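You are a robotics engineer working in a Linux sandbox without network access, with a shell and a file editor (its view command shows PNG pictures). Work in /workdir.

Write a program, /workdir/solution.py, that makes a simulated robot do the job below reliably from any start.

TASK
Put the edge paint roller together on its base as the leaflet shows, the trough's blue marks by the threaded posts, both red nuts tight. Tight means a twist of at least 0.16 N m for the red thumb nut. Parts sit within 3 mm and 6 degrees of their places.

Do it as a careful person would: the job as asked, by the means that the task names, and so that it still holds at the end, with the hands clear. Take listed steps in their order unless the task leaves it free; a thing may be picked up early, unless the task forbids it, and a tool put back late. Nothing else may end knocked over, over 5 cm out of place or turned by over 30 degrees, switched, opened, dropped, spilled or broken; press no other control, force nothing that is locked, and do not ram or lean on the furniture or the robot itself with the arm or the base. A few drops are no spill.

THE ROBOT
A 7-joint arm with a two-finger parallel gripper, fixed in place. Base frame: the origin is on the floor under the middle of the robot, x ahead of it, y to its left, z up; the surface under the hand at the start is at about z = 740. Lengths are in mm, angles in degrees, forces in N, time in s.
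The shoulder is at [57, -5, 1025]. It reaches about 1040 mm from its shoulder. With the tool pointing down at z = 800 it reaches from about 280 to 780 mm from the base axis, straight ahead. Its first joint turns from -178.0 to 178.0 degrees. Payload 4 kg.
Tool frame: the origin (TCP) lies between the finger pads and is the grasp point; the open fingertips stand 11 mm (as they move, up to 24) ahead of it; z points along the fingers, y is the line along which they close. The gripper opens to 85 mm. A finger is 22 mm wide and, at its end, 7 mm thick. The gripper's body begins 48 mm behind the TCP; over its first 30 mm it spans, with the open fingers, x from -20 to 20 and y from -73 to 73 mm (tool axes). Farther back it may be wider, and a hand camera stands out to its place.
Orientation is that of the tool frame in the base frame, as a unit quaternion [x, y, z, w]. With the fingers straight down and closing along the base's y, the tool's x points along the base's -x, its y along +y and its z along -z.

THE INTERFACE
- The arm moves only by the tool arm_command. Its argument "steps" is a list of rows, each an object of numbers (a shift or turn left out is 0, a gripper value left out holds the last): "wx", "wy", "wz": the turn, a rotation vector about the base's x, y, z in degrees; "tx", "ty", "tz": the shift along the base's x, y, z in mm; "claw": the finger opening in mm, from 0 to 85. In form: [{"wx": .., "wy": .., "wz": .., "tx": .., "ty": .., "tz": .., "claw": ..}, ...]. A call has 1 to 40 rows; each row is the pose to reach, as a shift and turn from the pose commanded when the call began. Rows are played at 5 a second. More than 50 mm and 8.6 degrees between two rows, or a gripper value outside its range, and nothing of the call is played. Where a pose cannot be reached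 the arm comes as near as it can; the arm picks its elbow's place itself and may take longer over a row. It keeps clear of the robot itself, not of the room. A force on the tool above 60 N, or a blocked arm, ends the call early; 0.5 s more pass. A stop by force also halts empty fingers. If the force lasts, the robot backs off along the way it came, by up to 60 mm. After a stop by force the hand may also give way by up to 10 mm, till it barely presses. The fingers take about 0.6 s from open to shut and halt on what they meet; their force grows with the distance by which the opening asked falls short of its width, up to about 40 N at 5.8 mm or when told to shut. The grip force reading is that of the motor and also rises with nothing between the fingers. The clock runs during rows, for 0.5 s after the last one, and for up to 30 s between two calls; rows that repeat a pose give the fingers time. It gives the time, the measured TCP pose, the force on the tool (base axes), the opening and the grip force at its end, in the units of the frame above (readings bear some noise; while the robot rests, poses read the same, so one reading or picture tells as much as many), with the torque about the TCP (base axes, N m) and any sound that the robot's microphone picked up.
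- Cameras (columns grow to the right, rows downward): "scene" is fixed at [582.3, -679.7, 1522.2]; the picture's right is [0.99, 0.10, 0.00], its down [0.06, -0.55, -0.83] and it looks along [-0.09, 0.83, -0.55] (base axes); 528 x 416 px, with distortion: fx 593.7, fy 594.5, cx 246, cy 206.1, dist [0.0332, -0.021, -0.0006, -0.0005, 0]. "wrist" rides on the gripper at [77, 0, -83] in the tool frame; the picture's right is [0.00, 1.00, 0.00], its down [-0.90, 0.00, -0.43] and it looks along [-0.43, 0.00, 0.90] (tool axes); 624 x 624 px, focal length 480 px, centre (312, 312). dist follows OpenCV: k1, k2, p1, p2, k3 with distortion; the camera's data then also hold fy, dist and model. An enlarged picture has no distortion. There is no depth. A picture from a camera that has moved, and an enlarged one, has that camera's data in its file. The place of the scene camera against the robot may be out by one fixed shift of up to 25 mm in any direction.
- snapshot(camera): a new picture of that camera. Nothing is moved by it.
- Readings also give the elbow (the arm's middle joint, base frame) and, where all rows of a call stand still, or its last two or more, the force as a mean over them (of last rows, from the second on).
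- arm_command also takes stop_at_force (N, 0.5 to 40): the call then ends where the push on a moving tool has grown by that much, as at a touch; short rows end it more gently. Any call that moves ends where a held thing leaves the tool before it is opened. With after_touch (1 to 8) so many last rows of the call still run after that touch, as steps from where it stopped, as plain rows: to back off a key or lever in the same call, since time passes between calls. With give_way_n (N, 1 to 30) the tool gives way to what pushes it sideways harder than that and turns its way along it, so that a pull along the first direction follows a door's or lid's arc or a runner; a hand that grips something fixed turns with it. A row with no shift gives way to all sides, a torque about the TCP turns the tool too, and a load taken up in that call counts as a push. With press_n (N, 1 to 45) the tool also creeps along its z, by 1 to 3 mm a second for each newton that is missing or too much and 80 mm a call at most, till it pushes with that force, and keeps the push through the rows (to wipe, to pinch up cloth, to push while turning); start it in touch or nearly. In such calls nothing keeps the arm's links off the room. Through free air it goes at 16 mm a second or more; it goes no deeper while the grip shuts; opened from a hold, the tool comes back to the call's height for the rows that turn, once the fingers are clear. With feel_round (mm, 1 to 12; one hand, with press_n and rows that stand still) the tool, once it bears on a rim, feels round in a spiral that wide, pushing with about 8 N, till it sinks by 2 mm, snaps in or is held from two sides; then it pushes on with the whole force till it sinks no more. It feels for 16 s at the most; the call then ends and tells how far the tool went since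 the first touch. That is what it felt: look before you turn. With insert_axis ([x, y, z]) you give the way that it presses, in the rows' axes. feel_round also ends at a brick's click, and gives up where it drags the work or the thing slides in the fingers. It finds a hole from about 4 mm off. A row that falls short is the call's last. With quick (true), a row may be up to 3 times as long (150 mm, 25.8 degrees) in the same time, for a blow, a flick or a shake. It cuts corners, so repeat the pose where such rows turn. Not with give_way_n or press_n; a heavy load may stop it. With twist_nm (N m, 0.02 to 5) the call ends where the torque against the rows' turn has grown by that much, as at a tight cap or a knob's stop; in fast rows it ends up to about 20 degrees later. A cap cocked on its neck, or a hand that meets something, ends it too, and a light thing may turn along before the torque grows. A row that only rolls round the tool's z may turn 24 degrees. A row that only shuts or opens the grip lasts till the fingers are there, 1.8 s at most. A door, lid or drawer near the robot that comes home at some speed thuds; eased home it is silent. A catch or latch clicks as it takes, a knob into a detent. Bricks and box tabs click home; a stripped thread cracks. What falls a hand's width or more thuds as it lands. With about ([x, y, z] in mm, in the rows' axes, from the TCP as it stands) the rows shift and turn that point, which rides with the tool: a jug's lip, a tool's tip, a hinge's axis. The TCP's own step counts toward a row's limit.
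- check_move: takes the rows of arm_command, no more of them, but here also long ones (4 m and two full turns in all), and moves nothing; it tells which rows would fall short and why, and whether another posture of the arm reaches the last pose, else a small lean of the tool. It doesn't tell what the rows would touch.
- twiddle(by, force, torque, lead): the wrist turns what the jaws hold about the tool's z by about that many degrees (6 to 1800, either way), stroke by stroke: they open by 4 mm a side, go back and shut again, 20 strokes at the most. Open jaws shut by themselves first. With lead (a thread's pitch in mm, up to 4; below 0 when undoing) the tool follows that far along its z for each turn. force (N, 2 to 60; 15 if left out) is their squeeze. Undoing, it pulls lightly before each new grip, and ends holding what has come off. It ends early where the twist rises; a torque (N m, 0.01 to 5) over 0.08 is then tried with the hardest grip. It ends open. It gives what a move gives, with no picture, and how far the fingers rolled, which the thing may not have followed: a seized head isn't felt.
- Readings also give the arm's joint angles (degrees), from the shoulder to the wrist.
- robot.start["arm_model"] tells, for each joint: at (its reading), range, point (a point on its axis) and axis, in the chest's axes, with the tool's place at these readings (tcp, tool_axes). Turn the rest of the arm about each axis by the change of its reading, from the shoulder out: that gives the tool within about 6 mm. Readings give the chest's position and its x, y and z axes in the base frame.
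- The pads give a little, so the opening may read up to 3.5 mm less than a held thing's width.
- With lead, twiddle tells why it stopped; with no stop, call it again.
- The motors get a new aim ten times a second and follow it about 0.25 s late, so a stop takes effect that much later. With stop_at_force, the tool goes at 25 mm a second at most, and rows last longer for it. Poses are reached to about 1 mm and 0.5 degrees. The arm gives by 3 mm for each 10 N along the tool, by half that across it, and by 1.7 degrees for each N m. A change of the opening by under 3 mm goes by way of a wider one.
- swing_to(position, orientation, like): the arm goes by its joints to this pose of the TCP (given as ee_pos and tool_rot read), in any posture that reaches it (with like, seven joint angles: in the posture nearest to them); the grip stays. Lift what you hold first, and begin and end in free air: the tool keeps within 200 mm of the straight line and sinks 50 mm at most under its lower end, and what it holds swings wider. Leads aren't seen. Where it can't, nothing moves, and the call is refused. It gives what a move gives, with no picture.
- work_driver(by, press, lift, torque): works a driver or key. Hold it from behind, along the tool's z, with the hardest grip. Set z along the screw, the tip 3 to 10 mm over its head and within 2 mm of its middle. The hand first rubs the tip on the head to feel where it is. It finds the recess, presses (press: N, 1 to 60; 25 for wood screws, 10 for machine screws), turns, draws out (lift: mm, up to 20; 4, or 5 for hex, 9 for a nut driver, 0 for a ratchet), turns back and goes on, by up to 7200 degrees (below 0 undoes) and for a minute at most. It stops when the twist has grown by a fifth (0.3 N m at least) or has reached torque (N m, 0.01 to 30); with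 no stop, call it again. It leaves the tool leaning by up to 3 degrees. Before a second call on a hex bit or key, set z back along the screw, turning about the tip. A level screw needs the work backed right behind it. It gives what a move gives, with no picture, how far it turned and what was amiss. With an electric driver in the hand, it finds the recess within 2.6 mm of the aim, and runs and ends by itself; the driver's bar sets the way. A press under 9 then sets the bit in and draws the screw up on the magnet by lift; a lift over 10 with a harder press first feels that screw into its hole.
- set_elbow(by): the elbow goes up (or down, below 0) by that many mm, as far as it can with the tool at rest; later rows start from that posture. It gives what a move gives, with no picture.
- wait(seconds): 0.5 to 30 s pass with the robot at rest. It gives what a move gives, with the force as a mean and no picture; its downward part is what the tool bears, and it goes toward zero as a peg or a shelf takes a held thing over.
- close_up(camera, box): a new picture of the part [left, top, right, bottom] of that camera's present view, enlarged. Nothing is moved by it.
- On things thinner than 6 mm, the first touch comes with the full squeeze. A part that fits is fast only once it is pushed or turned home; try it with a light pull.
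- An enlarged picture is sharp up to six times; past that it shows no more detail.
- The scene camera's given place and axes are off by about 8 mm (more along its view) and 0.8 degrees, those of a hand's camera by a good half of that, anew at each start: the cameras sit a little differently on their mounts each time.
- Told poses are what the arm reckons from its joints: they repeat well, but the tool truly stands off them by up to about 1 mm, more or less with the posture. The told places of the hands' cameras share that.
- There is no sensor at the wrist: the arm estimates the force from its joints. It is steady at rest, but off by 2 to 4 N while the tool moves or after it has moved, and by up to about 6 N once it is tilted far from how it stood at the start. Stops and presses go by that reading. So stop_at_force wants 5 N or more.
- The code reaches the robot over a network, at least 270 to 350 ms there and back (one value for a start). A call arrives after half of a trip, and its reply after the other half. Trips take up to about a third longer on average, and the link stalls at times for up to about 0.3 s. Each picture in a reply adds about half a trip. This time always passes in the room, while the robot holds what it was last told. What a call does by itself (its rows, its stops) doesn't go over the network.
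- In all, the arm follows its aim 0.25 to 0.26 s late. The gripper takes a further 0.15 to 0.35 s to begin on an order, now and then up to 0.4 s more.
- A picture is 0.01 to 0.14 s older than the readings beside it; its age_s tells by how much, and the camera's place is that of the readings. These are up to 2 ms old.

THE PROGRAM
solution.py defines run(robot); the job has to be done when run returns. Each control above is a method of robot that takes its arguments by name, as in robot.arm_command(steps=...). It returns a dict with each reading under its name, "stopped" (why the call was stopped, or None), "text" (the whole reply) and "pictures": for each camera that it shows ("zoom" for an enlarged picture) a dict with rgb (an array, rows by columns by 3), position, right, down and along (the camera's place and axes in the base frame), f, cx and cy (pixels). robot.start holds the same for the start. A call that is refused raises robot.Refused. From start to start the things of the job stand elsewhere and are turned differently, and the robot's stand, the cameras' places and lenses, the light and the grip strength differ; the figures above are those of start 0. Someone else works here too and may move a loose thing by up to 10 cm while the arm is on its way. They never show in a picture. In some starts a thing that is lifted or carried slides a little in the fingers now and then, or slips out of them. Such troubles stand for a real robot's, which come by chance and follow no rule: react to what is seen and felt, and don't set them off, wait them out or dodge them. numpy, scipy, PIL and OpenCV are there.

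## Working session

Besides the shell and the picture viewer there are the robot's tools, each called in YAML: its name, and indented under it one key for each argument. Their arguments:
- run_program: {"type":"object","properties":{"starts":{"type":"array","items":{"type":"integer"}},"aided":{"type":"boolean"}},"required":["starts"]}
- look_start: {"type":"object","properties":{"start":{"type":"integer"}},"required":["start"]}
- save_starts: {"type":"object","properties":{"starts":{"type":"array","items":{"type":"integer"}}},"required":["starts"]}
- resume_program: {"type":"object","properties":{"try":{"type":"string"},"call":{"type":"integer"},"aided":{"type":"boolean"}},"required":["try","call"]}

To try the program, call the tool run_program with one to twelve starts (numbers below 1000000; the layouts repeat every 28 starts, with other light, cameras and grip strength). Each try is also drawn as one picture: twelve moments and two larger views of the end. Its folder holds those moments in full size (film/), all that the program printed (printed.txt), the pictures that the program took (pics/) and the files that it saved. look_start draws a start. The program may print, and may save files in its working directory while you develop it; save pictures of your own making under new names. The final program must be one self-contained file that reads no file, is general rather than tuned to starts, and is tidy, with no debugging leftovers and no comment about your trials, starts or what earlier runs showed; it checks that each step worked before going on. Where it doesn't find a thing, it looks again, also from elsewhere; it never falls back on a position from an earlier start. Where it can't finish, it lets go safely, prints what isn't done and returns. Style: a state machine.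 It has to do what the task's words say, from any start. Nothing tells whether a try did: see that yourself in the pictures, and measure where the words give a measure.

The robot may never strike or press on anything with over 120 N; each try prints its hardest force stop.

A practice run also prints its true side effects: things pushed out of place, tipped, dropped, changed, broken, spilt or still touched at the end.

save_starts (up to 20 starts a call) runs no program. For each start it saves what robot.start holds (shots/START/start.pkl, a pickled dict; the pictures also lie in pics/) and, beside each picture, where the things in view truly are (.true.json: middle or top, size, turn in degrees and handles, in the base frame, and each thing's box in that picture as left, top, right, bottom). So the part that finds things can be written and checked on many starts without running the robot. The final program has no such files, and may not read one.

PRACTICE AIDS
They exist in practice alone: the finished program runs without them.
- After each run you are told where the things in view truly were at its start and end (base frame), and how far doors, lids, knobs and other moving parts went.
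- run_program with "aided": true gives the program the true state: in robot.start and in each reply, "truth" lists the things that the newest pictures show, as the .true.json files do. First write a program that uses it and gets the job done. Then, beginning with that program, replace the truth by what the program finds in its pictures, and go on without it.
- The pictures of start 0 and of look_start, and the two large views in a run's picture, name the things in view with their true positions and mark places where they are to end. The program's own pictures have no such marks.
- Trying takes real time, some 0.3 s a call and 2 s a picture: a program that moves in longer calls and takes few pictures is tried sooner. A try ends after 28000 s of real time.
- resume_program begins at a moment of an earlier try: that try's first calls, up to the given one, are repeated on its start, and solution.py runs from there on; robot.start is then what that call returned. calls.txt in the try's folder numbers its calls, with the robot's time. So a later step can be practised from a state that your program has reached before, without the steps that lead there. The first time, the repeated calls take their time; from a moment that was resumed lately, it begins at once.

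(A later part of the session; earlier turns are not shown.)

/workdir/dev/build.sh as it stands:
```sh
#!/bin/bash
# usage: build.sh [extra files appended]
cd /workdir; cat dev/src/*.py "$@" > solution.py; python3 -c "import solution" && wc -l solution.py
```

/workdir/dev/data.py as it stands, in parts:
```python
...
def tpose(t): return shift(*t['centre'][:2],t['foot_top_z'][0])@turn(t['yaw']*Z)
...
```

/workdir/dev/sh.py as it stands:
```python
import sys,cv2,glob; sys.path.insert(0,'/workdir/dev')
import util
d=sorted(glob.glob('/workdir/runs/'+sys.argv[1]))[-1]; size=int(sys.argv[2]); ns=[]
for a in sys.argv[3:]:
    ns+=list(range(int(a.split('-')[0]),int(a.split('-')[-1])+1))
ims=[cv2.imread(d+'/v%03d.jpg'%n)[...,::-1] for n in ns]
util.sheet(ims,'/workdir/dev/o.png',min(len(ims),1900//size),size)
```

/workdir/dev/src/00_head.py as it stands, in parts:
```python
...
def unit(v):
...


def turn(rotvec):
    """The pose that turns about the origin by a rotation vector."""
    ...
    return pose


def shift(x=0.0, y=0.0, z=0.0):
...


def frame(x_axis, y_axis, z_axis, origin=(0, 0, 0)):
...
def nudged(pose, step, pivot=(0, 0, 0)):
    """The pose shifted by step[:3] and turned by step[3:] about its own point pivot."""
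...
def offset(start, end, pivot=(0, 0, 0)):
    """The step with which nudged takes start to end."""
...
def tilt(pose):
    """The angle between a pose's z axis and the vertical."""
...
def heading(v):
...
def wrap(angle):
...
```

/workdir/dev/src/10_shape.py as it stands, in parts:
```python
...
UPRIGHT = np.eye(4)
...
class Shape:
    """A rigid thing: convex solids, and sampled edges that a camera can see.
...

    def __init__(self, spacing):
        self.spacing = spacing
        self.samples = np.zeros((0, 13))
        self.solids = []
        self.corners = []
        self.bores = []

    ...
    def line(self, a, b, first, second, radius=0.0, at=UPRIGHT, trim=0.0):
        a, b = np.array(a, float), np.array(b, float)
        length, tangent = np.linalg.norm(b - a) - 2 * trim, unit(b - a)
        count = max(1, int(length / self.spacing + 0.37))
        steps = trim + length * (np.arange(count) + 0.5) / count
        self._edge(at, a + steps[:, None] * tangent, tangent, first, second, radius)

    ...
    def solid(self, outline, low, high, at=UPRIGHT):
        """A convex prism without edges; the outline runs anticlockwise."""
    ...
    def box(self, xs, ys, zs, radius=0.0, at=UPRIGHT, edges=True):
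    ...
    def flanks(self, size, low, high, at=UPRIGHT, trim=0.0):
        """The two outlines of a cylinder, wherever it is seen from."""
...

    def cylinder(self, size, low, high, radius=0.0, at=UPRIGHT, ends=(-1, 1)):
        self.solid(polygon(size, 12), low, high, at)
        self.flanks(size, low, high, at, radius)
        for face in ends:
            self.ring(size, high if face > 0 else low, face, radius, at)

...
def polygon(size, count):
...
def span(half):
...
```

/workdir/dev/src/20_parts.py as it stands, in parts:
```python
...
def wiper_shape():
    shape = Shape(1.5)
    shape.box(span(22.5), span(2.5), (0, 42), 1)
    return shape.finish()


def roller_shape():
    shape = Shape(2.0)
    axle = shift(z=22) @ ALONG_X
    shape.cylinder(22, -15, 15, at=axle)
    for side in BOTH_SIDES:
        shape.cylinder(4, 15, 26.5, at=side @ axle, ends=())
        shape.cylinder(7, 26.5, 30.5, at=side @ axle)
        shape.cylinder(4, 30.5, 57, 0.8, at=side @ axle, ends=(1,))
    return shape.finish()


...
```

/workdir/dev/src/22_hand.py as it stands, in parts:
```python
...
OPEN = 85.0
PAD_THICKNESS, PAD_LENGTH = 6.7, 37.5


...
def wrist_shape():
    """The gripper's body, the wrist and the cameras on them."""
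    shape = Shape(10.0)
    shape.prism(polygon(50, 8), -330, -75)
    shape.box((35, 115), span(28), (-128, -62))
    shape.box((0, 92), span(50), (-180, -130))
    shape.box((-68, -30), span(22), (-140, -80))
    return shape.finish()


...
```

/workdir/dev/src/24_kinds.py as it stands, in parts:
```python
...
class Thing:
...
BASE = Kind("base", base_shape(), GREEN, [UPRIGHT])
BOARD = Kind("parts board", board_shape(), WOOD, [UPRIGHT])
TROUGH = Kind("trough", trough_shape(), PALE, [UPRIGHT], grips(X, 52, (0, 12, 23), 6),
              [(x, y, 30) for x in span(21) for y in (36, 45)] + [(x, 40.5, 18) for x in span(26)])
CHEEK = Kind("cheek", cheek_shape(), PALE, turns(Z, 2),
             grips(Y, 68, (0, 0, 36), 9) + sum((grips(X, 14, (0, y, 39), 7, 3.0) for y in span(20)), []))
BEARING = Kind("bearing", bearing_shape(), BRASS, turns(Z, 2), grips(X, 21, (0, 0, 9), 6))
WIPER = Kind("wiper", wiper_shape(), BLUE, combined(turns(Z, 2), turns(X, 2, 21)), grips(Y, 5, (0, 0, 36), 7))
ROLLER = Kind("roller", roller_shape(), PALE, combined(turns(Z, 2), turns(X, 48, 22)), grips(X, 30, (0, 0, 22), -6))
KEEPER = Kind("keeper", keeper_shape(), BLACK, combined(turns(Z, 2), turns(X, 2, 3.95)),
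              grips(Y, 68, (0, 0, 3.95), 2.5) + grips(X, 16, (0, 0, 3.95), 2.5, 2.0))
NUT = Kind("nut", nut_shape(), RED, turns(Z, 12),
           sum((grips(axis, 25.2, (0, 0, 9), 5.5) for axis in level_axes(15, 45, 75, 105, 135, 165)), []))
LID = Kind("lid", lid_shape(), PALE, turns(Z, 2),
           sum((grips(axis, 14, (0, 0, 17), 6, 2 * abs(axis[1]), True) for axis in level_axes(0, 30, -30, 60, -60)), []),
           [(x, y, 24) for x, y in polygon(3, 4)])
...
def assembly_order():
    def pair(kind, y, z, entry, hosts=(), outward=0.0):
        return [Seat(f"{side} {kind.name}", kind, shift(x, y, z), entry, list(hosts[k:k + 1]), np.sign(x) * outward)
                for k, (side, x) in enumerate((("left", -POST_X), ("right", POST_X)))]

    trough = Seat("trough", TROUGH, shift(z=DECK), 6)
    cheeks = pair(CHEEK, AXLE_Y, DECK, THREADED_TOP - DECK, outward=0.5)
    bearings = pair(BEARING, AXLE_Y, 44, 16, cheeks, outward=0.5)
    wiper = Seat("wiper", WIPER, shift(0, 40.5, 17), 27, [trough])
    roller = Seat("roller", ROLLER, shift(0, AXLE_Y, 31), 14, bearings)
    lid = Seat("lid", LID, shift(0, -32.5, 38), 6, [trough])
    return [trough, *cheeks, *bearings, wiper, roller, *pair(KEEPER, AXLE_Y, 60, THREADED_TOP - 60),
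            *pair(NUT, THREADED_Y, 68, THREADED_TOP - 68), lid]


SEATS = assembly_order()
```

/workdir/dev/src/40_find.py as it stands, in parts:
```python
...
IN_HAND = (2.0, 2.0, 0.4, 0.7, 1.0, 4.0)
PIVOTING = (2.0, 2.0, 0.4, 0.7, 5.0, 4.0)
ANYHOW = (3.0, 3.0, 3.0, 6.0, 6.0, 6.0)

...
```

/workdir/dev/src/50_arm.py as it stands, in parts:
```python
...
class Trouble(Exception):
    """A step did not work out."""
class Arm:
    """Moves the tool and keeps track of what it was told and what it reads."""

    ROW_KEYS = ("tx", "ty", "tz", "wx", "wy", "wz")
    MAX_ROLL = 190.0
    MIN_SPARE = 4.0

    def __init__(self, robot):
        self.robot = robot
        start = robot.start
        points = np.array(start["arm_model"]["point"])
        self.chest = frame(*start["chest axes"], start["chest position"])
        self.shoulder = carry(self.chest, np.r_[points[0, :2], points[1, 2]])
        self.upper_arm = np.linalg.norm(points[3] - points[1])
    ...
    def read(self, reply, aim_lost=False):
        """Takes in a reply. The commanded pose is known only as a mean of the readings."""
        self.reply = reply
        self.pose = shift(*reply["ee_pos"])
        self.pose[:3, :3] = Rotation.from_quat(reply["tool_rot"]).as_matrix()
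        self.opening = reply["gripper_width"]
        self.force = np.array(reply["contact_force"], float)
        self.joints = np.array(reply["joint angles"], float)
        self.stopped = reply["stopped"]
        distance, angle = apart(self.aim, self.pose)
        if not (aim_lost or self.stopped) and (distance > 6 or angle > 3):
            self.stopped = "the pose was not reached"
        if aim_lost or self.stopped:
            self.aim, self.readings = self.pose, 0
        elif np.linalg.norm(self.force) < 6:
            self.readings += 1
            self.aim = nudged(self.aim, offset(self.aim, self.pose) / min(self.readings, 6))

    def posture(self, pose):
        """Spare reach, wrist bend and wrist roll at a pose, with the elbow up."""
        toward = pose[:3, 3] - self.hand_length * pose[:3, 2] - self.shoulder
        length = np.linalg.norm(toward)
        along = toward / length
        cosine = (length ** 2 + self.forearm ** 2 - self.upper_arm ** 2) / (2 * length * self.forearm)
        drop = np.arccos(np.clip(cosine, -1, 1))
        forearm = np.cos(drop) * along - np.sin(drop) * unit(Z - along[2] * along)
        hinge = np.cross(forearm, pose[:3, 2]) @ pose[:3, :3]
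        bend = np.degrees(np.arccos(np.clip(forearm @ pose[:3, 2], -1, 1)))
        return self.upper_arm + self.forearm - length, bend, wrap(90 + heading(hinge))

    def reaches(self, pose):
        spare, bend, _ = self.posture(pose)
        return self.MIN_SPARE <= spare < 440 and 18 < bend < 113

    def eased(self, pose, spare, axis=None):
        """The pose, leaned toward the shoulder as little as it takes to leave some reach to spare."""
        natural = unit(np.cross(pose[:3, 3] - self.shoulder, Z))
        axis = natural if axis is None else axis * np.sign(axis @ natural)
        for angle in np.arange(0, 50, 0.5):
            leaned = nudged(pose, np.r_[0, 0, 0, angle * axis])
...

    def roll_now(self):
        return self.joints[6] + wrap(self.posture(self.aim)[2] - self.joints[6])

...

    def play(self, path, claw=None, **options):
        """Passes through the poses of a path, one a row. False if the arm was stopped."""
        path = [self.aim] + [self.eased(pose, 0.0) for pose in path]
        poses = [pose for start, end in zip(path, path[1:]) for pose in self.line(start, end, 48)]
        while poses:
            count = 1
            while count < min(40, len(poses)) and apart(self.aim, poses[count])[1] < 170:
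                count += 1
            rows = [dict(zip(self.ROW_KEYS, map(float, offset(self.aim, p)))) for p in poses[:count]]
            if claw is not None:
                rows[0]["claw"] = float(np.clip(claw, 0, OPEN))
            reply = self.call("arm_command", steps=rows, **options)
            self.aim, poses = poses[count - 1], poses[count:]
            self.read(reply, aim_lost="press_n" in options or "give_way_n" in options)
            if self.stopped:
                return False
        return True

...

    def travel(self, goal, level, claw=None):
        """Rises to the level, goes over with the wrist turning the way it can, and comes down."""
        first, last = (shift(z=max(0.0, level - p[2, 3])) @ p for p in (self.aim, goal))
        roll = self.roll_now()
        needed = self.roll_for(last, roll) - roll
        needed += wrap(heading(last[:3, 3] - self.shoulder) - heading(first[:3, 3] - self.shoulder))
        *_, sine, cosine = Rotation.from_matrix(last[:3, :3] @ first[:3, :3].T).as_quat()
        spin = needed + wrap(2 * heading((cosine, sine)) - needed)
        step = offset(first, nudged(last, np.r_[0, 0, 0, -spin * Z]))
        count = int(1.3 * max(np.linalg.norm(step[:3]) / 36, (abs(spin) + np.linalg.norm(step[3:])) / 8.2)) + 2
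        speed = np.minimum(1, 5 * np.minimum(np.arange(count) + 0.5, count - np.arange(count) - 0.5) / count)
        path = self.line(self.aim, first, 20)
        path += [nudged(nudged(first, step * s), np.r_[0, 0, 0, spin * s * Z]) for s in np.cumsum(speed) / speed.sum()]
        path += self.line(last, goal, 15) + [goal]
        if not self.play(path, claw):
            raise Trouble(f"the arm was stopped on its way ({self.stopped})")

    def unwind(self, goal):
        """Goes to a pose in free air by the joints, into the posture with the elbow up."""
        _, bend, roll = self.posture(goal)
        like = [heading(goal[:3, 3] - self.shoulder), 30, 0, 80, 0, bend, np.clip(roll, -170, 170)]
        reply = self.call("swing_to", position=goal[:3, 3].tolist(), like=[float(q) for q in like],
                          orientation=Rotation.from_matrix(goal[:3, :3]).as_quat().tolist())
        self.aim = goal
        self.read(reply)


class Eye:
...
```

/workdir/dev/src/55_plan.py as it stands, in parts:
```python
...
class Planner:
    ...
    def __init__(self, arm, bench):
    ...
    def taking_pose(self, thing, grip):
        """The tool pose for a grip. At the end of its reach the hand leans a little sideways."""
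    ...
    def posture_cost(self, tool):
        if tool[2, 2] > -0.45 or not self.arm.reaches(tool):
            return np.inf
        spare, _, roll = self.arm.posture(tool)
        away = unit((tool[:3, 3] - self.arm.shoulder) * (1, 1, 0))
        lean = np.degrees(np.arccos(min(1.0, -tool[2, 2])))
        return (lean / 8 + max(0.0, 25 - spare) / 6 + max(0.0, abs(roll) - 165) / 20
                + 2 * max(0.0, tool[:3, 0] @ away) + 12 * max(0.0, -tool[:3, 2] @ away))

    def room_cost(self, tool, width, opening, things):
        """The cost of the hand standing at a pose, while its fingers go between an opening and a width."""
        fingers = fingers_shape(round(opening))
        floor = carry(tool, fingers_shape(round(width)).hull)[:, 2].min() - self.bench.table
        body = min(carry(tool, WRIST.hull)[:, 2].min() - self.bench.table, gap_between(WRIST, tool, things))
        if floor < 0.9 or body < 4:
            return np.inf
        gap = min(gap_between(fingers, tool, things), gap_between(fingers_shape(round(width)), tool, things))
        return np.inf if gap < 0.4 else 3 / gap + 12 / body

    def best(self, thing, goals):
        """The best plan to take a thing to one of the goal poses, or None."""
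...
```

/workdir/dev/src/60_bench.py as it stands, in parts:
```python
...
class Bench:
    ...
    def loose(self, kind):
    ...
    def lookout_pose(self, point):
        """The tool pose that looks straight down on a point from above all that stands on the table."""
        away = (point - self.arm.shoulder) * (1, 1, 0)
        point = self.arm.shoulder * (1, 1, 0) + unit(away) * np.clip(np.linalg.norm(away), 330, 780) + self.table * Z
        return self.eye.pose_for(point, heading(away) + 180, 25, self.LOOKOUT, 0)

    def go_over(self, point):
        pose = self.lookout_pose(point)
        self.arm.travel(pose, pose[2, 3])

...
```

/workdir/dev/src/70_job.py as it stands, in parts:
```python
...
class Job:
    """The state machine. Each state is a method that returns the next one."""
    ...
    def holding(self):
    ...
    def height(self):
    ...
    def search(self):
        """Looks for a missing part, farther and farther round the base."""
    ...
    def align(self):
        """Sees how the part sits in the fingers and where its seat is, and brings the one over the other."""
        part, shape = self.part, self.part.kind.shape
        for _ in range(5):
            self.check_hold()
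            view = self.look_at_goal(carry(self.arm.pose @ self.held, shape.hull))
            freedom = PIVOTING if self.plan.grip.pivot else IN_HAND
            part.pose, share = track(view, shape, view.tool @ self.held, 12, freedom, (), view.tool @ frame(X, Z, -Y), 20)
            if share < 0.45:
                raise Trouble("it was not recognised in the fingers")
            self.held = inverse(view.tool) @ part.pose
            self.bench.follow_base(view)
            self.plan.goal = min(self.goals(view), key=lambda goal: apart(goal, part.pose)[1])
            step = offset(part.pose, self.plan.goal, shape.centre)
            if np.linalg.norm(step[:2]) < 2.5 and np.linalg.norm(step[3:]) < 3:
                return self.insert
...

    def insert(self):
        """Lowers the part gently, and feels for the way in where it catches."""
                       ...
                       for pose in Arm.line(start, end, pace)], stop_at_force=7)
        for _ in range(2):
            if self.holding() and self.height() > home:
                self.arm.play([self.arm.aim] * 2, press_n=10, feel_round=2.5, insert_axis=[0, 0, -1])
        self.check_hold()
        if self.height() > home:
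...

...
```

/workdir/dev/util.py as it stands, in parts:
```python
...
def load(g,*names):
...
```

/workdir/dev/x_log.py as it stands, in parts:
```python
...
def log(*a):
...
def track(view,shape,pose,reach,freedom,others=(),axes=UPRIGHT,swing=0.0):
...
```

View /workdir/dev/o.png

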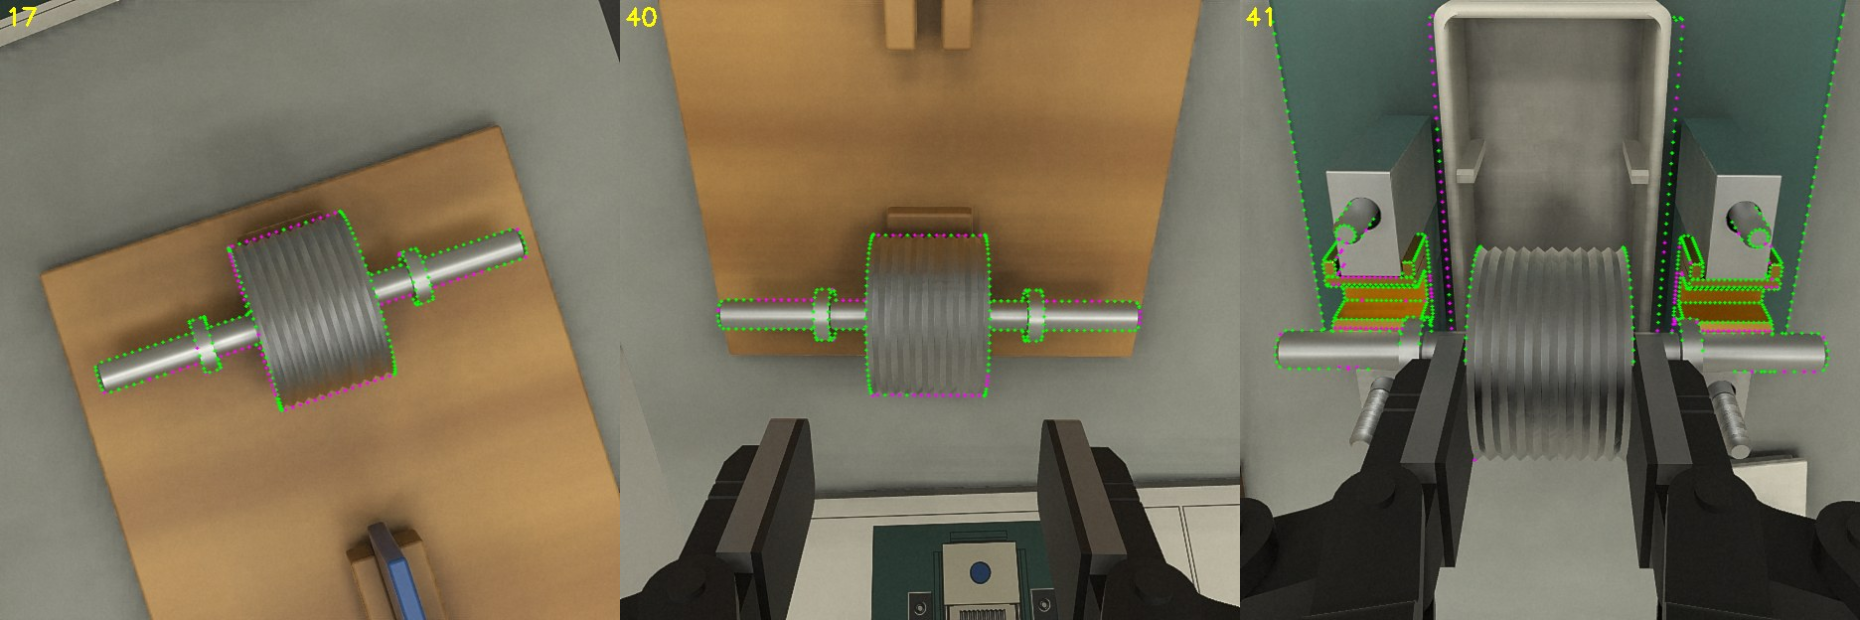

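```bash
cd /workdir; cat > dev/ed.py <<'EOF'
import glob
def sub(fn,a,b,c=1):
    fn=fn if '/' in fn else glob.glob('/workdir/dev/src/'+fn+'*')[0]
    s=open(fn).read(); assert a in s,(fn,a); open(fn,'w').write(s.replace(a,b) if c==0 else s.replace(a,b,c))
def between(fn,a,b,new):
    fn=fn if '/' in fn else glob.glob('/workdir/dev/src/'+fn+'*')[0]
    s=open(fn).read(); i=s.index(a); j=s.index(b,i+len(a)) if b else len(s); open(fn,'w').write(s[:i]+new+s[j:])
EOF
python3 - <<'EOF'
import sys; sys.path.insert(0,'dev')
from ed import *
sub('10','''    def __init__(self, spacing):
        self.spacing = spacing''','''    def __init__(self, spacing, fewest=1):
        self.spacing, self.fewest = spacing, fewest''')
sub('10','count = max(1, int(length','count = max(self.fewest, int(length')
sub('10','''    def cylinder(self, size, low, high, radius=0.0, at=UPRIGHT, ends=(-1, 1)):
        self.solid(polygon(size, 12), low, high, at)
        self.flanks(size, low, high, at, radius)
''','''    def cylinder(self, size, low, high, radius=0.0, at=UPRIGHT, ends=(-1, 1), smooth=True):
        self.solid(polygon(size, 12), low, high, at)
        if smooth:
            self.flanks(size, low, high, at, radius)
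''')
sub('20','shape.cylinder(22, -15, 15, at=axle)','shape.cylinder(22, -15, 15, at=axle, smooth=False)')
sub('20','''    shape = Shape(1.5)
    shape.box(span(22.5)''','''    shape = Shape(4.0, fewest=12)
    shape.box(span(22.5)''')
sub('24','shift(0, 40.5, 17), 27','shift(0, 40.5, 17.5), 26.5')
sub('50','    MAX_ROLL = 190.0\n','    ROLL_LIMIT = 173.0\n')
sub('50','''        if not (aim_lost or self.stopped) and (distance > 6 or angle > 3):''','''        if not (aim_lost or self.stopped) and (distance > (6 if self.readings else 15) or angle > 5):''')
between('50','    def posture(','    def reaches(','''    def posture(self, pose):
        """Spare reach, wrist bend and wrist roll at a pose, with the elbow up.

        A roll past the wrist's limit is made up for by the elbow, which has to stay bent for that.
        """
        toward = pose[:3, 3] - self.hand_length * pose[:3, 2] - self.shoulder
        length = np.linalg.norm(toward)
        along = toward / length
        cosine = (length ** 2 + self.forearm ** 2 - self.upper_arm ** 2) / (2 * length * self.forearm)
        drop = np.arccos(np.clip(cosine, -1, 1))
        forearm = np.cos(drop) * along - np.sin(drop) * unit(Z - along[2] * along)
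        roll = wrap(90 + heading(np.cross(forearm, pose[:3, 2]) @ pose[:3, :3]))
        bend = np.degrees(np.arccos(np.clip(forearm @ pose[:3, 2], -1, 1)))
        reach = (self.upper_arm + self.forearm) * np.cos(1.5 * np.radians(max(0.0, abs(roll) - self.ROLL_LIMIT)))
        return reach - length, bend, roll

    def outward(self, point):
        """The level vector from the shoulder to a point."""
        return (point - self.shoulder) * (1, 1, 0)

''')
between('50','    def roll_now(','    def play(','')
between('50','    def travel(','    def unwind(','''    def travel(self, goal, level, claw=None):
        """Rises to the level, goes over with the wrist turning the way it can, and comes down.

        Where the camera swings outward on the way, the hand draws in by as much.
        """
        first, last = (shift(z=max(0.0, level - p[2, 3])) @ p for p in (self.aim, goal))
        roll = self.joints[6] + wrap(self.posture(first)[2] - self.joints[6])
        needed = self.posture(last)[2] - roll + wrap(heading(self.outward(last[:3, 3])) - heading(self.outward(first[:3, 3])))
        *_, sine, cosine = Rotation.from_matrix(last[:3, :3] @ first[:3, :3].T).as_quat()
        spin = needed + wrap(2 * heading((cosine, sine)) - needed)
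        step = offset(first, nudged(last, np.r_[0, 0, 0, -spin * Z]))
        count = int(1.3 * max(np.linalg.norm(step[:3]) / 36, (abs(spin) + np.linalg.norm(step[3:])) / 8.2)) + 2
        speed = np.minimum(1, 5 * np.minimum(np.arange(count) + 0.5, count - np.arange(count) - 0.5) / count)
        path = self.line(self.aim, first, 20)
        for share in np.cumsum(speed) / speed.sum():
            pose = nudged(nudged(first, step * share), np.r_[0, 0, 0, spin * share * Z])
            away = self.outward(pose[:3, 3])
            swing = self.overhang(pose) - (1 - share) * self.overhang(first) - share * self.overhang(last)
            path.append(shift(*-unit(away) * max(0.0, min(swing, np.linalg.norm(away) + swing - 640))) @ pose)
        if not self.play(path + self.line(last, goal, 15) + [goal], claw):
            raise Trouble(f"the arm was stopped on its way ({self.stopped})")

    def overhang(self, pose):
        """How far the hand camera stands out beyond the TCP, away from the shoulder."""
        return CAMERA_REACH * max(0.0, pose[:3, 0] @ unit(self.outward(pose[:3, 3])))

''')
sub('22','PAD_THICKNESS, PAD_LENGTH = 6.7, 37.5','PAD_THICKNESS, PAD_LENGTH = 6.7, 37.5\nCAMERA_REACH = 115.0')
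sub('22','shape.box((35, 115)','shape.box((35, CAMERA_REACH)')
between('55','        away = unit((tool','    def room_cost','''        lean = 180 - tilt(tool)
        backward = max(0.0, -tool[:3, 2] @ unit(self.arm.outward(tool[:3, 3])))
        return (lean / 8 + max(0.0, 25 - spare) / 6 + max(0.0, abs(roll) - 165) / 20
                + self.arm.overhang(tool) / 25 + 12 * backward)

''')
sub('60','''        pose = self.lookout_pose(point)
        self.arm.travel(pose, pose[2, 3])''','''        self.arm.travel(self.lookout_pose(point), self.table + 150)''')
sub('60','away = (point - self.arm.shoulder) * (1, 1, 0)','away = self.arm.outward(point)')
sub('70','''            freedom = PIVOTING if self.plan.grip.pivot else IN_HAND
            part.pose, share = track(view, shape, view.tool @ self.held, 12, freedom, (), view.tool @ frame(X, Z, -Y), 20)
''','''            freedom, swing = (ON_AXLE, 0) if part.kind is ROLLER else (PIVOTING if self.plan.grip.pivot else IN_HAND, 20)
            part.pose, share = track(view, shape, view.tool @ self.held, 12, freedom, (), view.tool @ frame(X, Z, -Y), swing)
''')
sub('40','ANYHOW =','ON_AXLE = (2.0, 2.0, 0.4, 0.7, 1.0, 0.01)\nANYHOW =')
sub('70','''        for _ in range(2):
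            if self.holding() and self.height() > home:
                self.arm.play([self.arm.aim] * 2, press_n=10, feel_round=2.5, insert_axis=[0, 0, -1])
''','''        caught = np.inf
        while self.holding() and home < self.height() < caught - 6:
            caught = self.height()
            self.arm.play([self.arm.aim] * 2, press_n=10, feel_round=2.5, insert_axis=[0, 0, -1])
''')
EOF
cat > dev/t_plan.py <<'EOF'
from data import *
K=[BASE,TROUGH,CHEEK,BEARING,KEEPER,CHEEK,BEARING,KEEPER,ROLLER,WIPER,LID,NUT,NUT]
def layout(s):
    st=pickle.load(open(f'/workdir/shots/{s}/start.pkl','rb'))
    class R: start=st
    j=Job(R); b=j.bench
    T=json.load(open(sorted(glob.glob(f'/workdir/shots/{s}/pics/*scene*.true.json'))[0]))['things']
    th=[Thing(k,tpose(t)) for k,t in zip(K,T)]; th.append(Thing(BOARD,shift(*T[9]['centre'][:2],740)@turn(T[8]['yaw']*Z)))
    b.things=th; b.base=th[0]; return j
if __name__=='__main__':
  for s in range(28):
    j=layout(s); b=j.bench; pl=j.planner; o=[]; t0=time.time()
    for seat in SEATS:
        ps=[(t,pl.best(t,[b.base.pose@seat.pose@y for y in t.kind.symmetries])) for t in b.loose(seat.kind)]
        t,p=min(ps,key=lambda x:x[1].cost if x[1] else 1e9)
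        if p is None: o.append(seat.kind.name[:2]+':NONE')
        else:
            a=pl.taking_pose(t,p.grip); c=p.goal@p.grip.pose
            l=[round(180-tilt(x)) for x in (a,c)]; ov=[round(j.arm.overhang(x)) for x in (a,c)]
            if p.cost>9 or max(ov)>40: o.append('%s:%d+%d%s c%.0f%s'%(seat.kind.name[:2],p.grip.width,p.opening-p.grip.width+.1,' L%d/%d'%tuple(l) if max(l) else '',p.cost,' OV%d/%d'%tuple(ov) if max(ov)>40 else ''))
        t.pose=b.base.pose@seat.pose; b.fitted[seat]=t
    if o: print(s,'|'.join(o))
EOF
cd dev; python3 t_plan.py; cd ..; dev/build.sh dev/x_log.py
```

```text
0 tr:52+16 c7 OV105/0
1 be:21+16 L8/8 c9
2 tr:52+16 c5 OV50/0
7 tr:52+16 c7 OV78/0
12 tr:52+16 c7 OV71/0
15 be:21+10 L6/0 c17
20 tr:52+16 c6 OV89/0
21 be:21+16 L15/15 c16 OV109/0
22 tr:52+16 c5 OV46/0
25 tr:52+16 c7 OV114/0
27 ch:68+16 L15/15 c10
1771 solution.py
```

run_program:
  starts: [12,21,15,7]

```text
start 12: the program ran to its end; ended at 941 s after 197 calls; force stops 0; side effects: none; picture: runs/023_start12/film.png
truly, at the start (base frame, mm): roller base middle [586.0, 413.0, 780.0], turned -49.0 degrees; white paint trough middle [376.0, 353.0, 755.0], turned -171.0 degrees; roller cheek middle [471.0, 511.0, 763.0], turned -99.0 degrees; brass bearing middle [382.0, 558.0, 748.0], turned -23.0 degrees; black bearing keeper middle [605.0, 211.0, 758.0], turned -39.0 degrees; roller cheek middle [458.0, 399.0, 763.0], turned -125.0 degrees; brass bearing middle [442.0, 629.0, 748.0], turned 142.0 degrees; black bearing keeper middle [655.0, 171.0, 758.0], turned -39.0 degrees; grooved roller middle [733.0, 320.0, 768.0], turned -39.0 degrees; blue wiper middle [680.0, 254.0, 767.0], turned 51.0 degrees; trough lid middle [510.0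, 278.0, 752.0], turned -21.0 degrees; red thumb nut middle [525.0, 187.0, 747.0], turned -129.0 degrees; red thumb nut middle [577.0, 126.0, 747.0], turned -104.0 degrees; brass cap nut middle [252.0, 573.0, 760.0], turned -45.0 degrees; brass cap nut middle [212.0, 612.0, 760.0], turned -45.0 degrees; brass handle collar middle [292.0, 610.0, 753.0], turned -45.0 degrees
truly, at the end (base frame, mm): roller base middle [586.0, 414.0, 780.0], turned -49.0 degrees; white paint trough middle [585.0, 413.0, 769.0], turned -49.0 degrees; roller cheek middle [569.0, 454.0, 777.0], turned -49.0 degrees; brass bearing middle [569.0, 453.0, 792.0], turned -49.0 degrees; black bearing keeper middle [568.0, 453.0, 804.0], turned 131.0 degrees; roller cheek middle [623.0, 389.0, 777.0], turned 131.0 degrees; brass bearing middle [623.0, 389.0, 792.0], turned 131.0 degrees; black bearing keeper middle [622.0, 390.0, 804.0], turned -49.0 degrees; grooved roller middle [596.0, 421.0, 793.0], turned -50.0 degrees; blue wiper middle [616.0, 439.0, 779.0], turned -49.0 degrees; trough lid middle [560.0, 391.0, 790.0], turned -49.0 degrees; red thumb nut middle [586.0, 470.0, 815.0], turned -113.0 degrees; red thumb nut middle [641.0, 406.0, 815.0], turned -79.0 degrees; leaflet middle [742.0, 566.0, 873.0], turned -52.0 degrees; roller parts board middle [680.0, 254.0, 750.0], turned -39.0 degrees; brass corner stud middle [357.0, 683.0, 753.0], turned -45.0 degrees
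All parts sit in their places and both nuts are tight.

start 21: the program ran to its end; ended at 1048 s after 237 calls; force stops 0; side effects: none; picture: runs/023_start21/film.png
truly, at the start (base frame, mm): roller base middle [626.0, 263.0, 780.0], turned 50.0 degrees; white paint trough middle [387.0, 325.0, 755.0], turned -152.0 degrees; roller cheek middle [696.0, 362.0, 763.0], turned 76.0 degrees; brass bearing middle [481.0, 448.0, 748.0], turned -54.0 degrees; black bearing keeper middle [684.0, 114.0, 758.0], turned -44.0 degrees; roller cheek middle [525.0, 339.0, 763.0], turned 68.0 degrees; brass bearing middle [753.0, 389.0, 748.0], turned 109.0 degrees; black bearing keeper middle [730.0, 70.0, 758.0], turned -44.0 degrees; grooved roller middle [822.0, 210.0, 768.0], turned -44.0 degrees; blue wiper middle [763.0, 149.0, 767.0], turned 46.0 degrees; trough lid middle [600.0, 82.0, 752.0], turned 144.0 degrees; red thumb nut middle [549.0, 140.0, 747.0], turned -95.0 degrees; red thumb nut middle [654.0, 20.0, 747.0], turned -171.0 degrees; roller parts board middle [763.0, 149.0, 750.0], turned -44.0 degrees
truly, at the end (base frame, mm): roller base middle [626.0, 264.0, 780.0], turned 50.0 degrees; white paint trough middle [626.0, 263.0, 769.0], turned 51.0 degrees; roller cheek middle [643.0, 305.0, 777.0], turned 50.0 degrees; brass bearing middle [588.0, 240.0, 792.0], turned -130.0 degrees; black bearing keeper middle [643.0, 304.0, 804.0], turned 50.0 degrees; roller cheek middle [588.0, 240.0, 777.0], turned 50.0 degrees; brass bearing middle [644.0, 305.0, 792.0], turned -130.0 degrees; black bearing keeper middle [589.0, 240.0, 804.0], turned 50.0 degrees; grooved roller middle [617.0, 274.0, 793.0], turned -131.0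 degrees; blue wiper middle [595.0, 289.0, 779.0], turned 51.0 degrees; trough lid middle [652.0, 243.0, 790.0], turned 51.0 degrees; red thumb nut middle [571.0, 255.0, 815.0], turned -102.0 degrees; red thumb nut middle [625.0, 320.0, 815.0], turned -159.0 degrees; leaflet middle [837.0, 505.0, 873.0], turned -44.0 degrees; roller parts board middle [763.0, 149.0, 750.0], turned -44.0 degrees; brass corner stud middle [396.0, 509.0, 753.0], turned -45.0 degrees
right bearing: the hand could not rise (the pose was not reached)
right nut: the arm was stopped on its way (stopped in row 30: the held thing left the tool; the commanded pose is now the measured one)
right nut: the fingers did not close on it as planned
All parts sit in their places and both nuts are tight.

start 15: the program ran to its end; ended at 953 s after 202 calls; force stops 0; side effects: none; picture: runs/023_start15/film.png
truly, at the start (base frame, mm): roller base middle [590.0, 262.0, 780.0], turned -50.0 degrees; white paint trough middle [343.0, 306.0, 755.0], turned 24.0 degrees; roller cheek middle [441.0, 428.0, 763.0], turned 80.0 degrees; brass bearing middle [524.0, 371.0, 748.0], turned -19.0 degrees; black bearing keeper middle [676.0, 127.0, 758.0], turned -48.0 degrees; roller cheek middle [442.0, 226.0, 763.0], turned -126.0 degrees; brass bearing middle [728.0, 365.0, 748.0], turned -153.0 degrees; black bearing keeper middle [719.0, 80.0, 758.0], turned -48.0 degrees; grooved roller middle [820.0, 214.0, 768.0], turned -48.0 degrees; blue wiper middle [757.0, 157.0, 767.0], turned 42.0 degrees; trough lid middle [703.0, 317.0, 752.0], turned 141.0 degrees; red thumb nut middle [508.0, 192.0, 747.0], turned -33.0 degrees; red thumb nut middle [575.0, 78.0, 747.0],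 turned -101.0 degrees; brass cap nut middle [287.0, 467.0, 760.0], turned -45.0 degrees
truly, at the end (base frame, mm): roller base middle [590.0, 263.0, 780.0], turned -50.0 degrees; white paint trough middle [590.0, 263.0, 769.0], turned -50.0 degrees; roller cheek middle [574.0, 303.0, 777.0], turned -50.0 degrees; brass bearing middle [574.0, 302.0, 792.0], turned -50.0 degrees; black bearing keeper middle [573.0, 304.0, 804.0], turned -50.0 degrees; roller cheek middle [627.0, 238.0, 777.0], turned 130.0 degrees; brass bearing middle [627.0, 238.0, 792.0], turned 130.0 degrees; black bearing keeper middle [627.0, 240.0, 804.0], turned -50.0 degrees; grooved roller middle [601.0, 270.0, 793.0], turned -50.0 degrees; blue wiper middle [621.0, 290.0, 779.0], turned -50.0 degrees; trough lid middle [566.0, 242.0, 790.0], turned 130.0 degrees; red thumb nut middle [645.0, 255.0, 815.0], turned 162.0 degrees; red thumb nut middle [591.0, 319.0, 815.0], turned -11.0 degrees; leaflet middle [836.0, 487.0, 873.0], turned -41.0 degrees; roller parts board middle [757.0, 157.0, 750.0], turned -48.0 degrees; brass handle collar middle [328.0, 504.0, 753.0], turned -45.0 degrees
trough: it is not where it was
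All parts sit in their places and both nuts are tight.

start 7: the program ran to its end; ended at 1013 s after 215 calls; force stops 0; side effects: none; picture: runs/023_start7/film.png
truly, at the start (base frame, mm): roller base middle [536.0, 286.0, 780.0], turned -53.0 degrees; white paint trough middle [261.0, 363.0, 755.0], turned -163.0 degrees; roller cheek middle [386.0, 516.0, 763.0], turned -115.0 degrees; brass bearing middle [444.0, 449.0, 748.0], turned -57.0 degrees; black bearing keeper middle [556.0, 81.0, 758.0], turned -48.0 degrees; roller cheek middle [358.0, 195.0, 763.0], turned 87.0 degrees; brass bearing middle [472.0, 417.0, 748.0], turned 60.0 degrees; black bearing keeper middle [599.0, 34.0, 758.0], turned -48.0 degrees; grooved roller middle [700.0, 168.0, 768.0], turned -48.0 degrees; blue wiper middle [637.0, 111.0, 767.0], turned 42.0 degrees; trough lid middle [446.0, 43.0, 752.0], turned -176.0 degrees; red thumb nut middle [397.0, 138.0, 747.0], turned -148.0 degrees; red thumb nut middle [530.0, 6.0, 747.0], turned -133.0 degrees; brass cap nut middle [181.0, 431.0, 760.0], turned -45.0 degrees; brass cap nut middle [141.0, 471.0, 760.0], turned -45.0 degrees; brass handle collar middle [222.0, 468.0, 753.0], turned -45.0 degrees
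truly, at the end (base frame, mm): roller base middle [536.0, 286.0, 780.0], turned -53.0 degrees; white paint trough middle [537.0, 286.0, 769.0], turned -52.0 degrees; roller cheek middle [572.0, 260.0, 777.0], turned 127.0 degrees; brass bearing middle [572.0, 260.0, 792.0], turned -53.0 degrees; black bearing keeper middle [572.0, 261.0, 804.0], turned -53.0 degrees; roller cheek middle [521.0, 328.0, 777.0], turned -53.0 degrees; brass bearing middle [521.0, 328.0, 792.0], turned 127.0 degrees; black bearing keeper middle [521.0, 328.0, 804.0], turned -53.0 degrees; grooved roller middle [546.0, 295.0, 793.0], turned -53.0 degrees; blue wiper middle [569.0, 311.0, 779.0], turned -52.0 degrees; trough lid middle [511.0, 267.0, 790.0], turned 128.0 degrees; red thumb nut middle [540.0, 342.0, 815.0], turned -86.0 degrees; red thumb nut middle [591.0, 275.0, 815.0], turned -147.0 degrees; leaflet middle [685.0, 492.0, 873.0], turned -53.0 degrees; roller parts board middle [637.0, 111.0, 750.0], turned -48.0 degrees; brass corner stud middle [286.0, 541.0, 753.0], turned -45.0 degrees
right keeper: the hand could not rise (the pose was not reached)
All parts sit in their places and both nuts are tight.
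```

```bash
cd /workdir; cat > dev/sum.py <<'EOF'
import sys,glob,re,collections,numpy as np
mins=collections.defaultdict(list)
for d in sorted(sum((glob.glob('/workdir/runs/'+a) for a in sys.argv[1:]),[])):
    st='';seat=''; ev=[]
    for l in open(d+'/log.txt'):
        m=re.match(r'#(\d+) t=\S+ (\w+) \[(.*?)\]',l)
        if m: st,seat=m[2],m[3]
        m=re.search(r'v(\d+) track ([a-z ]+) ([\d.]+)',l)
        if m: mins[(st,m[2])].append((float(m[3]),d.split('start')[-1]+':'+m[1]))
        m=re.search(r'SITS ([a-z ]+) (\w+) sup ([\d.]+) \[\s*([\d.]+)\s+([\d.]+)',l)
        if m and (m[2]=='False' or float(m[4])>1.8 or float(m[5])>2.5 or float(m[3])<.7): ev.append('SITS %s %s %s %s %s'%m.groups())
        if 'feel_round' in l: ev.append('feel:'+seat.split()[-1])
        if 'OFF' in l and 'out of reach' in l: ev.append('REACH:'+st+':'+seat)
        if 'sound' in l: ev.append('SOUND:'+st+':'+seat)
    print(d.split('/')[-1],ev)
print('; '.join('%s/%s %s'%(*k,[x for x in sorted(v)[:3] if x[0]<.75]) for k,v in sorted(mins.items()) if min(v)[0]<.75))
EOF
python3 dev/sum.py '023*'; grep -B7 "could not rise" runs/023_start{21,7}/log.txt -h | cut -c1-330; grep -A28 "held thing left" runs/023_start21/log.txt | cut -c1-250
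```

```text
023_start12 ['feel:bearing', 'feel:bearing', 'SITS roller True 0.94 2.06 0.16', 'feel:keeper', 'SITS wiper True 0.96 2.19 0.39']
023_start15 []
023_start21 ['feel:bearing', 'feel:bearing', 'feel:bearing', 'feel:wiper', 'SITS roller True 0.94 1.88 1.32', 'SITS right cheek False 0.81 4.72 1.45', 'SITS left bearing True 0.48 1.63 0.04', 'SITS roller True 0.94 1.99 1.17', 'SITS left nut True 0.50 0.16 0.14']
023_start7 ['feel:bearing', 'feel:wiper', 'feel:roller', 'SITS roller True 0.95 1.87 0.08', 'feel:keeper', 'SITS roller True 0.91 1.94 0.05', 'SITS lid True 0.69 0.17 0.17']
align/base [(0.64, '12:46'), (0.64, '21:62'), (0.68, '7:51')]; approach/trough [(0.13, '15:20')]; verify/base [(0.71, '12:47'), (0.72, '21:60'), (0.73, '7:55')]
     v31 track cheek 0.91 [ 0.06  0.05  0.07  0.03  0.1  -0.09]
#90 t=276 insert [right bearing] w=20.9 h=24.5
     #91 arm_command {'stop_at_force': 7} stop: stopped in row 11: the force on the tool changed by as much as was asked; the commanded pose now lies on the row's line, as far along as the tool got z 825.7 F [-0.9, -1.7, -0.2] w 20.9 37.0 {'stopped in row 11': "the force on the tool changed by as much as was asked; the commanded
     #92 arm_command {'press_n': 10, 'feel_round': 2.5, 'insert_axis': [0, 0, -1]} stop: None z 810.2 F [-9.1, -4.3, 8.3] w 20.9 36.2 {'the tool went since the first touch': [0.4, 1.1, -0.1]}
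#92 t=298 release [right bearing] w=20.9 h=-0.6
     #93 arm_command {} stop: None z 810.3 F [-0.8, -1.0, -0.2] w 27.7 0.2 {}
     OFF [ 3.7   1.1  -4.7  -0.2  -0.55  0.01] q [ 14.9  70.9 -28.4  25.6  10.6  93.3 113.5] posture [ 19.94  93.93 120.32] ["joints allow a turn about the tool's z of: [300.0, -60.0]"]
  TROUBLE the hand could not rise (the pose was not reached)
--
     v44 track base 0.88 [ 0.26  0.25 -0.07 -0.    0.05  0.03]
#146 t=456 insert [right keeper] w=68.0 h=30.4
     #147 arm_command {'stop_at_force': 7} stop: stopped in row 16: the force on the tool changed by as much as was asked; the commanded pose now lies on the row's line, as far along as the tool got z 823.0 F [-0.5, 0.5, 1.3] w 68.0 34.8 {'stopped in row 16': "the force on the tool changed by as much as was asked; the commanded 
     #148 arm_command {'press_n': 10, 'feel_round': 2.5, 'insert_axis': [0, 0, -1]} stop: None z 817.8 F [5.8, -4.3, 7.6] w 68.0 35.0 {'the tool went since the first touch': [-0.8, -1.1, -4.9]}
#148 t=479 release [right keeper] w=68.0 h=-2.0
     #149 arm_command {} stop: None z 817.7 F [-0.1, 0.4, 1.3] w 74.2 0.0 {}
     OFF [-6.5   4.   -4.9   0.22  0.92  0.77] q [ 17.2  47.2 -19.4  72.5  15.   63.8  88.9] posture [140.1   62.47  98.9 ] ["joints allow a turn about the tool's z of: [310.0, -110.0]"]
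  TROUBLE the hand could not rise (the pose was not reached)
     #185 arm_command {} stop: stopped in row 30: the held thing left the tool; the commanded pose is now the measured one z 865.2 F [-0.7, -0.7, -0.5] w 15.2 0.1 {'heard': 'thud', 'stopped in row 30': 'the held thing left the tool; the commanded pos
  TROUBLE the arm was stopped on its way (stopped in row 30: the held thing left the tool; the commanded pose is now the measured one)
#185 t=731 recover [right nut] w=15.2 h=30.0
     #186 arm_command {} stop: None z 874.7 F [-1.7, -0.4, -0.3] w 15.2 0.1 {}
     #187 arm_command {} stop: None z 874.2 F [-1.6, -0.1, -0.4] w 85.1 0.1 {}
     review [569.8  205.91 844.93] 2 from v53
     cands nut 1 0.2s [('0.96', 2, 559, 165, 747)]
     known [('base', 626, 264, 779, 0), ('parts board', 762, 149, 749, 0), ('lid', 599, 82, 752, 0), ('nut', 559, 165, 747, 0)]
#191 t=741 choose [right nut] w=85.1 
     plan nut [558.67 165.25 746.94] 0.9s cost 2.1 w 25/41 lean 0 -> 0
#191 t=741 approach [right nut] w=85.1 
     v55 track nut 0.97 [  0.43  -0.4    0.03   0.     0.01 -14.46]
#193 t=751 grasp [right nut] w=41.4 
     #194 arm_command {'stop_at_force': 9} stop: None z 766.7 F [-1.4, -1.3, 0.3] w 41.4 0.0 {}
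     #195 arm_command {} stop: None z 767.0 F [-0.7, -1.2, -0.3] w 15.6 0.2 {}
     #196 arm_command {} stop: None z 767.0 F [-0.8, -1.0, -0.6] w 41.4 0.2 {}
  TROUBLE the fingers did not close on it as planned
#196 t=758 recover [right nut] w=41.4 
     #198 arm_command {} stop: None z 874.7 F [-0.4, -0.4, -2.0] w 84.7 0.0 {}
     review [559.18 164.97 746.97] 2 from v56
     cands nut 1 0.3s [('0.97', 2, 520, 198, 747), ('0.97', 2, 520, 198, 747)]
     known [('base', 626, 264, 779, 0), ('parts board', 762, 149, 749, 0), ('lid', 599, 82, 752, 0), ('nut', 520, 198, 747, 0)]
#202 t=774 choose [right nut] w=84.7 
     plan nut [519.99 197.93 746.89] 1.0s cost 2.1 w 25/41 lean 0 -> 0
#202 t=774 approach [right nut] w=84.7 
     v58 track nut 1.00 [-0.04 -0.34  0.21  0.    0.   -6.57]
#204 t=784 grasp [right nut] w=40.7 
     #205 arm_command {'stop_at_force': 9} stop: None z 767.2 F [-1.4, 0.2, 0.5] w 40.7 0.0 {}
     #206 arm_command {} stop: None z 767.5 F [-1.2, 0.4, 0.0] w 24.7 36.1 {}
#206 t=790 transport [right nut] w=24.7 h=-67.7
```

```bash
cd /workdir; grep -h twiddle runs/01[89]*/log.txt runs/020*/log.txt | cut -c1-300 | tail -12; grep -h "feel_round" runs/023*/log.txt | sed 's/.*-1\]} //' | cut -c1-250; python3 dev/sh.py 023_start12 470 37 38 46 47
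```

```text
     #146 twiddle {'by': 120, 'lead': 1, 'torque': 0.25, 'force': 15} stop: the twist at the wrist rose to the torque asked for z 835.8 F [-0.8, -1.4, 0.1] w 37.2 0.1 {'fingers rolled': 1.0, 'strokes': 2}
     #147 twiddle {'by': 120, 'lead': 1, 'torque': 0.35, 'force': 15} stop: the twist at the wrist rose to the torque asked for z 835.8 F [-1.0, -0.3, -0.6] w 37.2 0.0 {'fingers rolled': 1.0, 'strokes': 2}
     #148 twiddle {'by': 120, 'lead': 1, 'torque': 0.5, 'force': 15} stop: None z 835.4 F [0.8, 0.1, 0.5] w 37.2 0.2 {'fingers rolled': 120.0, 'strokes': 2}
     #149 twiddle {'by': 120, 'lead': 1, 'torque': 0.7, 'force': 15} stop: None z 835.9 F [0.9, -0.4, 0.3] w 38.0 0.2 {'fingers rolled': 120.0, 'strokes': 2}
     #150 twiddle {'by': 120, 'lead': 1, 'torque': 1.0, 'force': 15} stop: None z 836.2 F [-0.3, -1.8, -1.1] w 37.6 0.0 {'fingers rolled': 120.0, 'strokes': 2}
     #151 twiddle {'by': 120, 'lead': 1, 'torque': 1.5, 'force': 15} stop: None z 836.9 F [0.8, 0.2, -0.4] w 37.6 0.1 {'fingers rolled': 120.0, 'strokes': 2}
stop: stopped in row 2: it sank and bears again, or is held from two sides; the commanded pose is now the measured one z 811.2 F [0.3, 1.1, 1.6] w 20.8 40.6 {'the tool went since the first touch': [0.9, -0.4, -15.9], 'stopped in row 2': 'it sank and 
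stop: stopped in row 2: it sank and bears again, or is held from two sides; the commanded pose is now the measured one z 810.3 F [-0.6, 2.3, 2.2] w 20.8 36.7 {'the tool went since the first touch': [1.4, -1.1, -15.9], 'stopped in row 2': 'it sank and
stop: stopped in row 2: it sank and bears again, or is held from two sides; the commanded pose is now the measured one z 817.1 F [-1.8, 1.5, 0.2] w 68.0 38.7 {'the tool went since the first touch': [-0.4, -0.1, -4.5], 'stopped in row 2': 'it sank and
stop: stopped in row 2: it sank and bears again, or is held from two sides; the commanded pose is now the measured one z 810.3 F [-1.0, -1.4, 1.6] w 20.9 40.6 {'the tool went since the first touch': [-1.6, -2.6, -16.0], 'stopped in row 2': 'it sank a
stop: None z 810.2 F [-9.1, -4.3, 8.3] w 20.9 36.2 {'the tool went since the first touch': [0.4, 1.1, -0.1]}
stop: stopped in row 2: it sank and bears again, or is held from two sides; the commanded pose is now the measured one z 811.2 F [-1.9, 0.0, 1.2] w 20.9 39.1 {'the tool went since the first touch': [-0.2, -3.6, -15.9], 'stopped in row 2': 'it sank an
stop: stopped in row 2: it sank and bears again, or is held from two sides; the commanded pose is now the measured one z 810.7 F [-0.7, 0.0, 0.9] w 4.9 37.9 {'the tool went since the first touch': [-0.5, -2.7, -25.7], 'stopped in row 2': 'it sank and
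stop: stopped in row 2: it sank and bears again, or is held from two sides; the commanded pose is now the measured one z 811.8 F [-0.2, -1.1, 1.4] w 20.8 35.2 {'the tool went since the first touch': [-3.1, 0.2, 0.1], 'stopped in row 2': 'it sank and 
stop: None z 811.2 F [-1.2, -4.1, 8.2] w 5.0 36.1 {'the tool went since the first touch': [-1.0, 1.4, -0.1]}
stop: stopped in row 2: it sank and bears again, or is held from two sides; the commanded pose is now the measured one z 822.5 F [-0.2, -0.4, 2.2] w 30.0 36.4 {'the tool went since the first touch': [-2.0, -0.5, -11.0], 'stopped in row 2': 'it sank a
stop: None z 817.8 F [5.8, -4.3, 7.6] w 68.0 35.0 {'the tool went since the first touch': [-0.8, -1.1, -4.9]}
```

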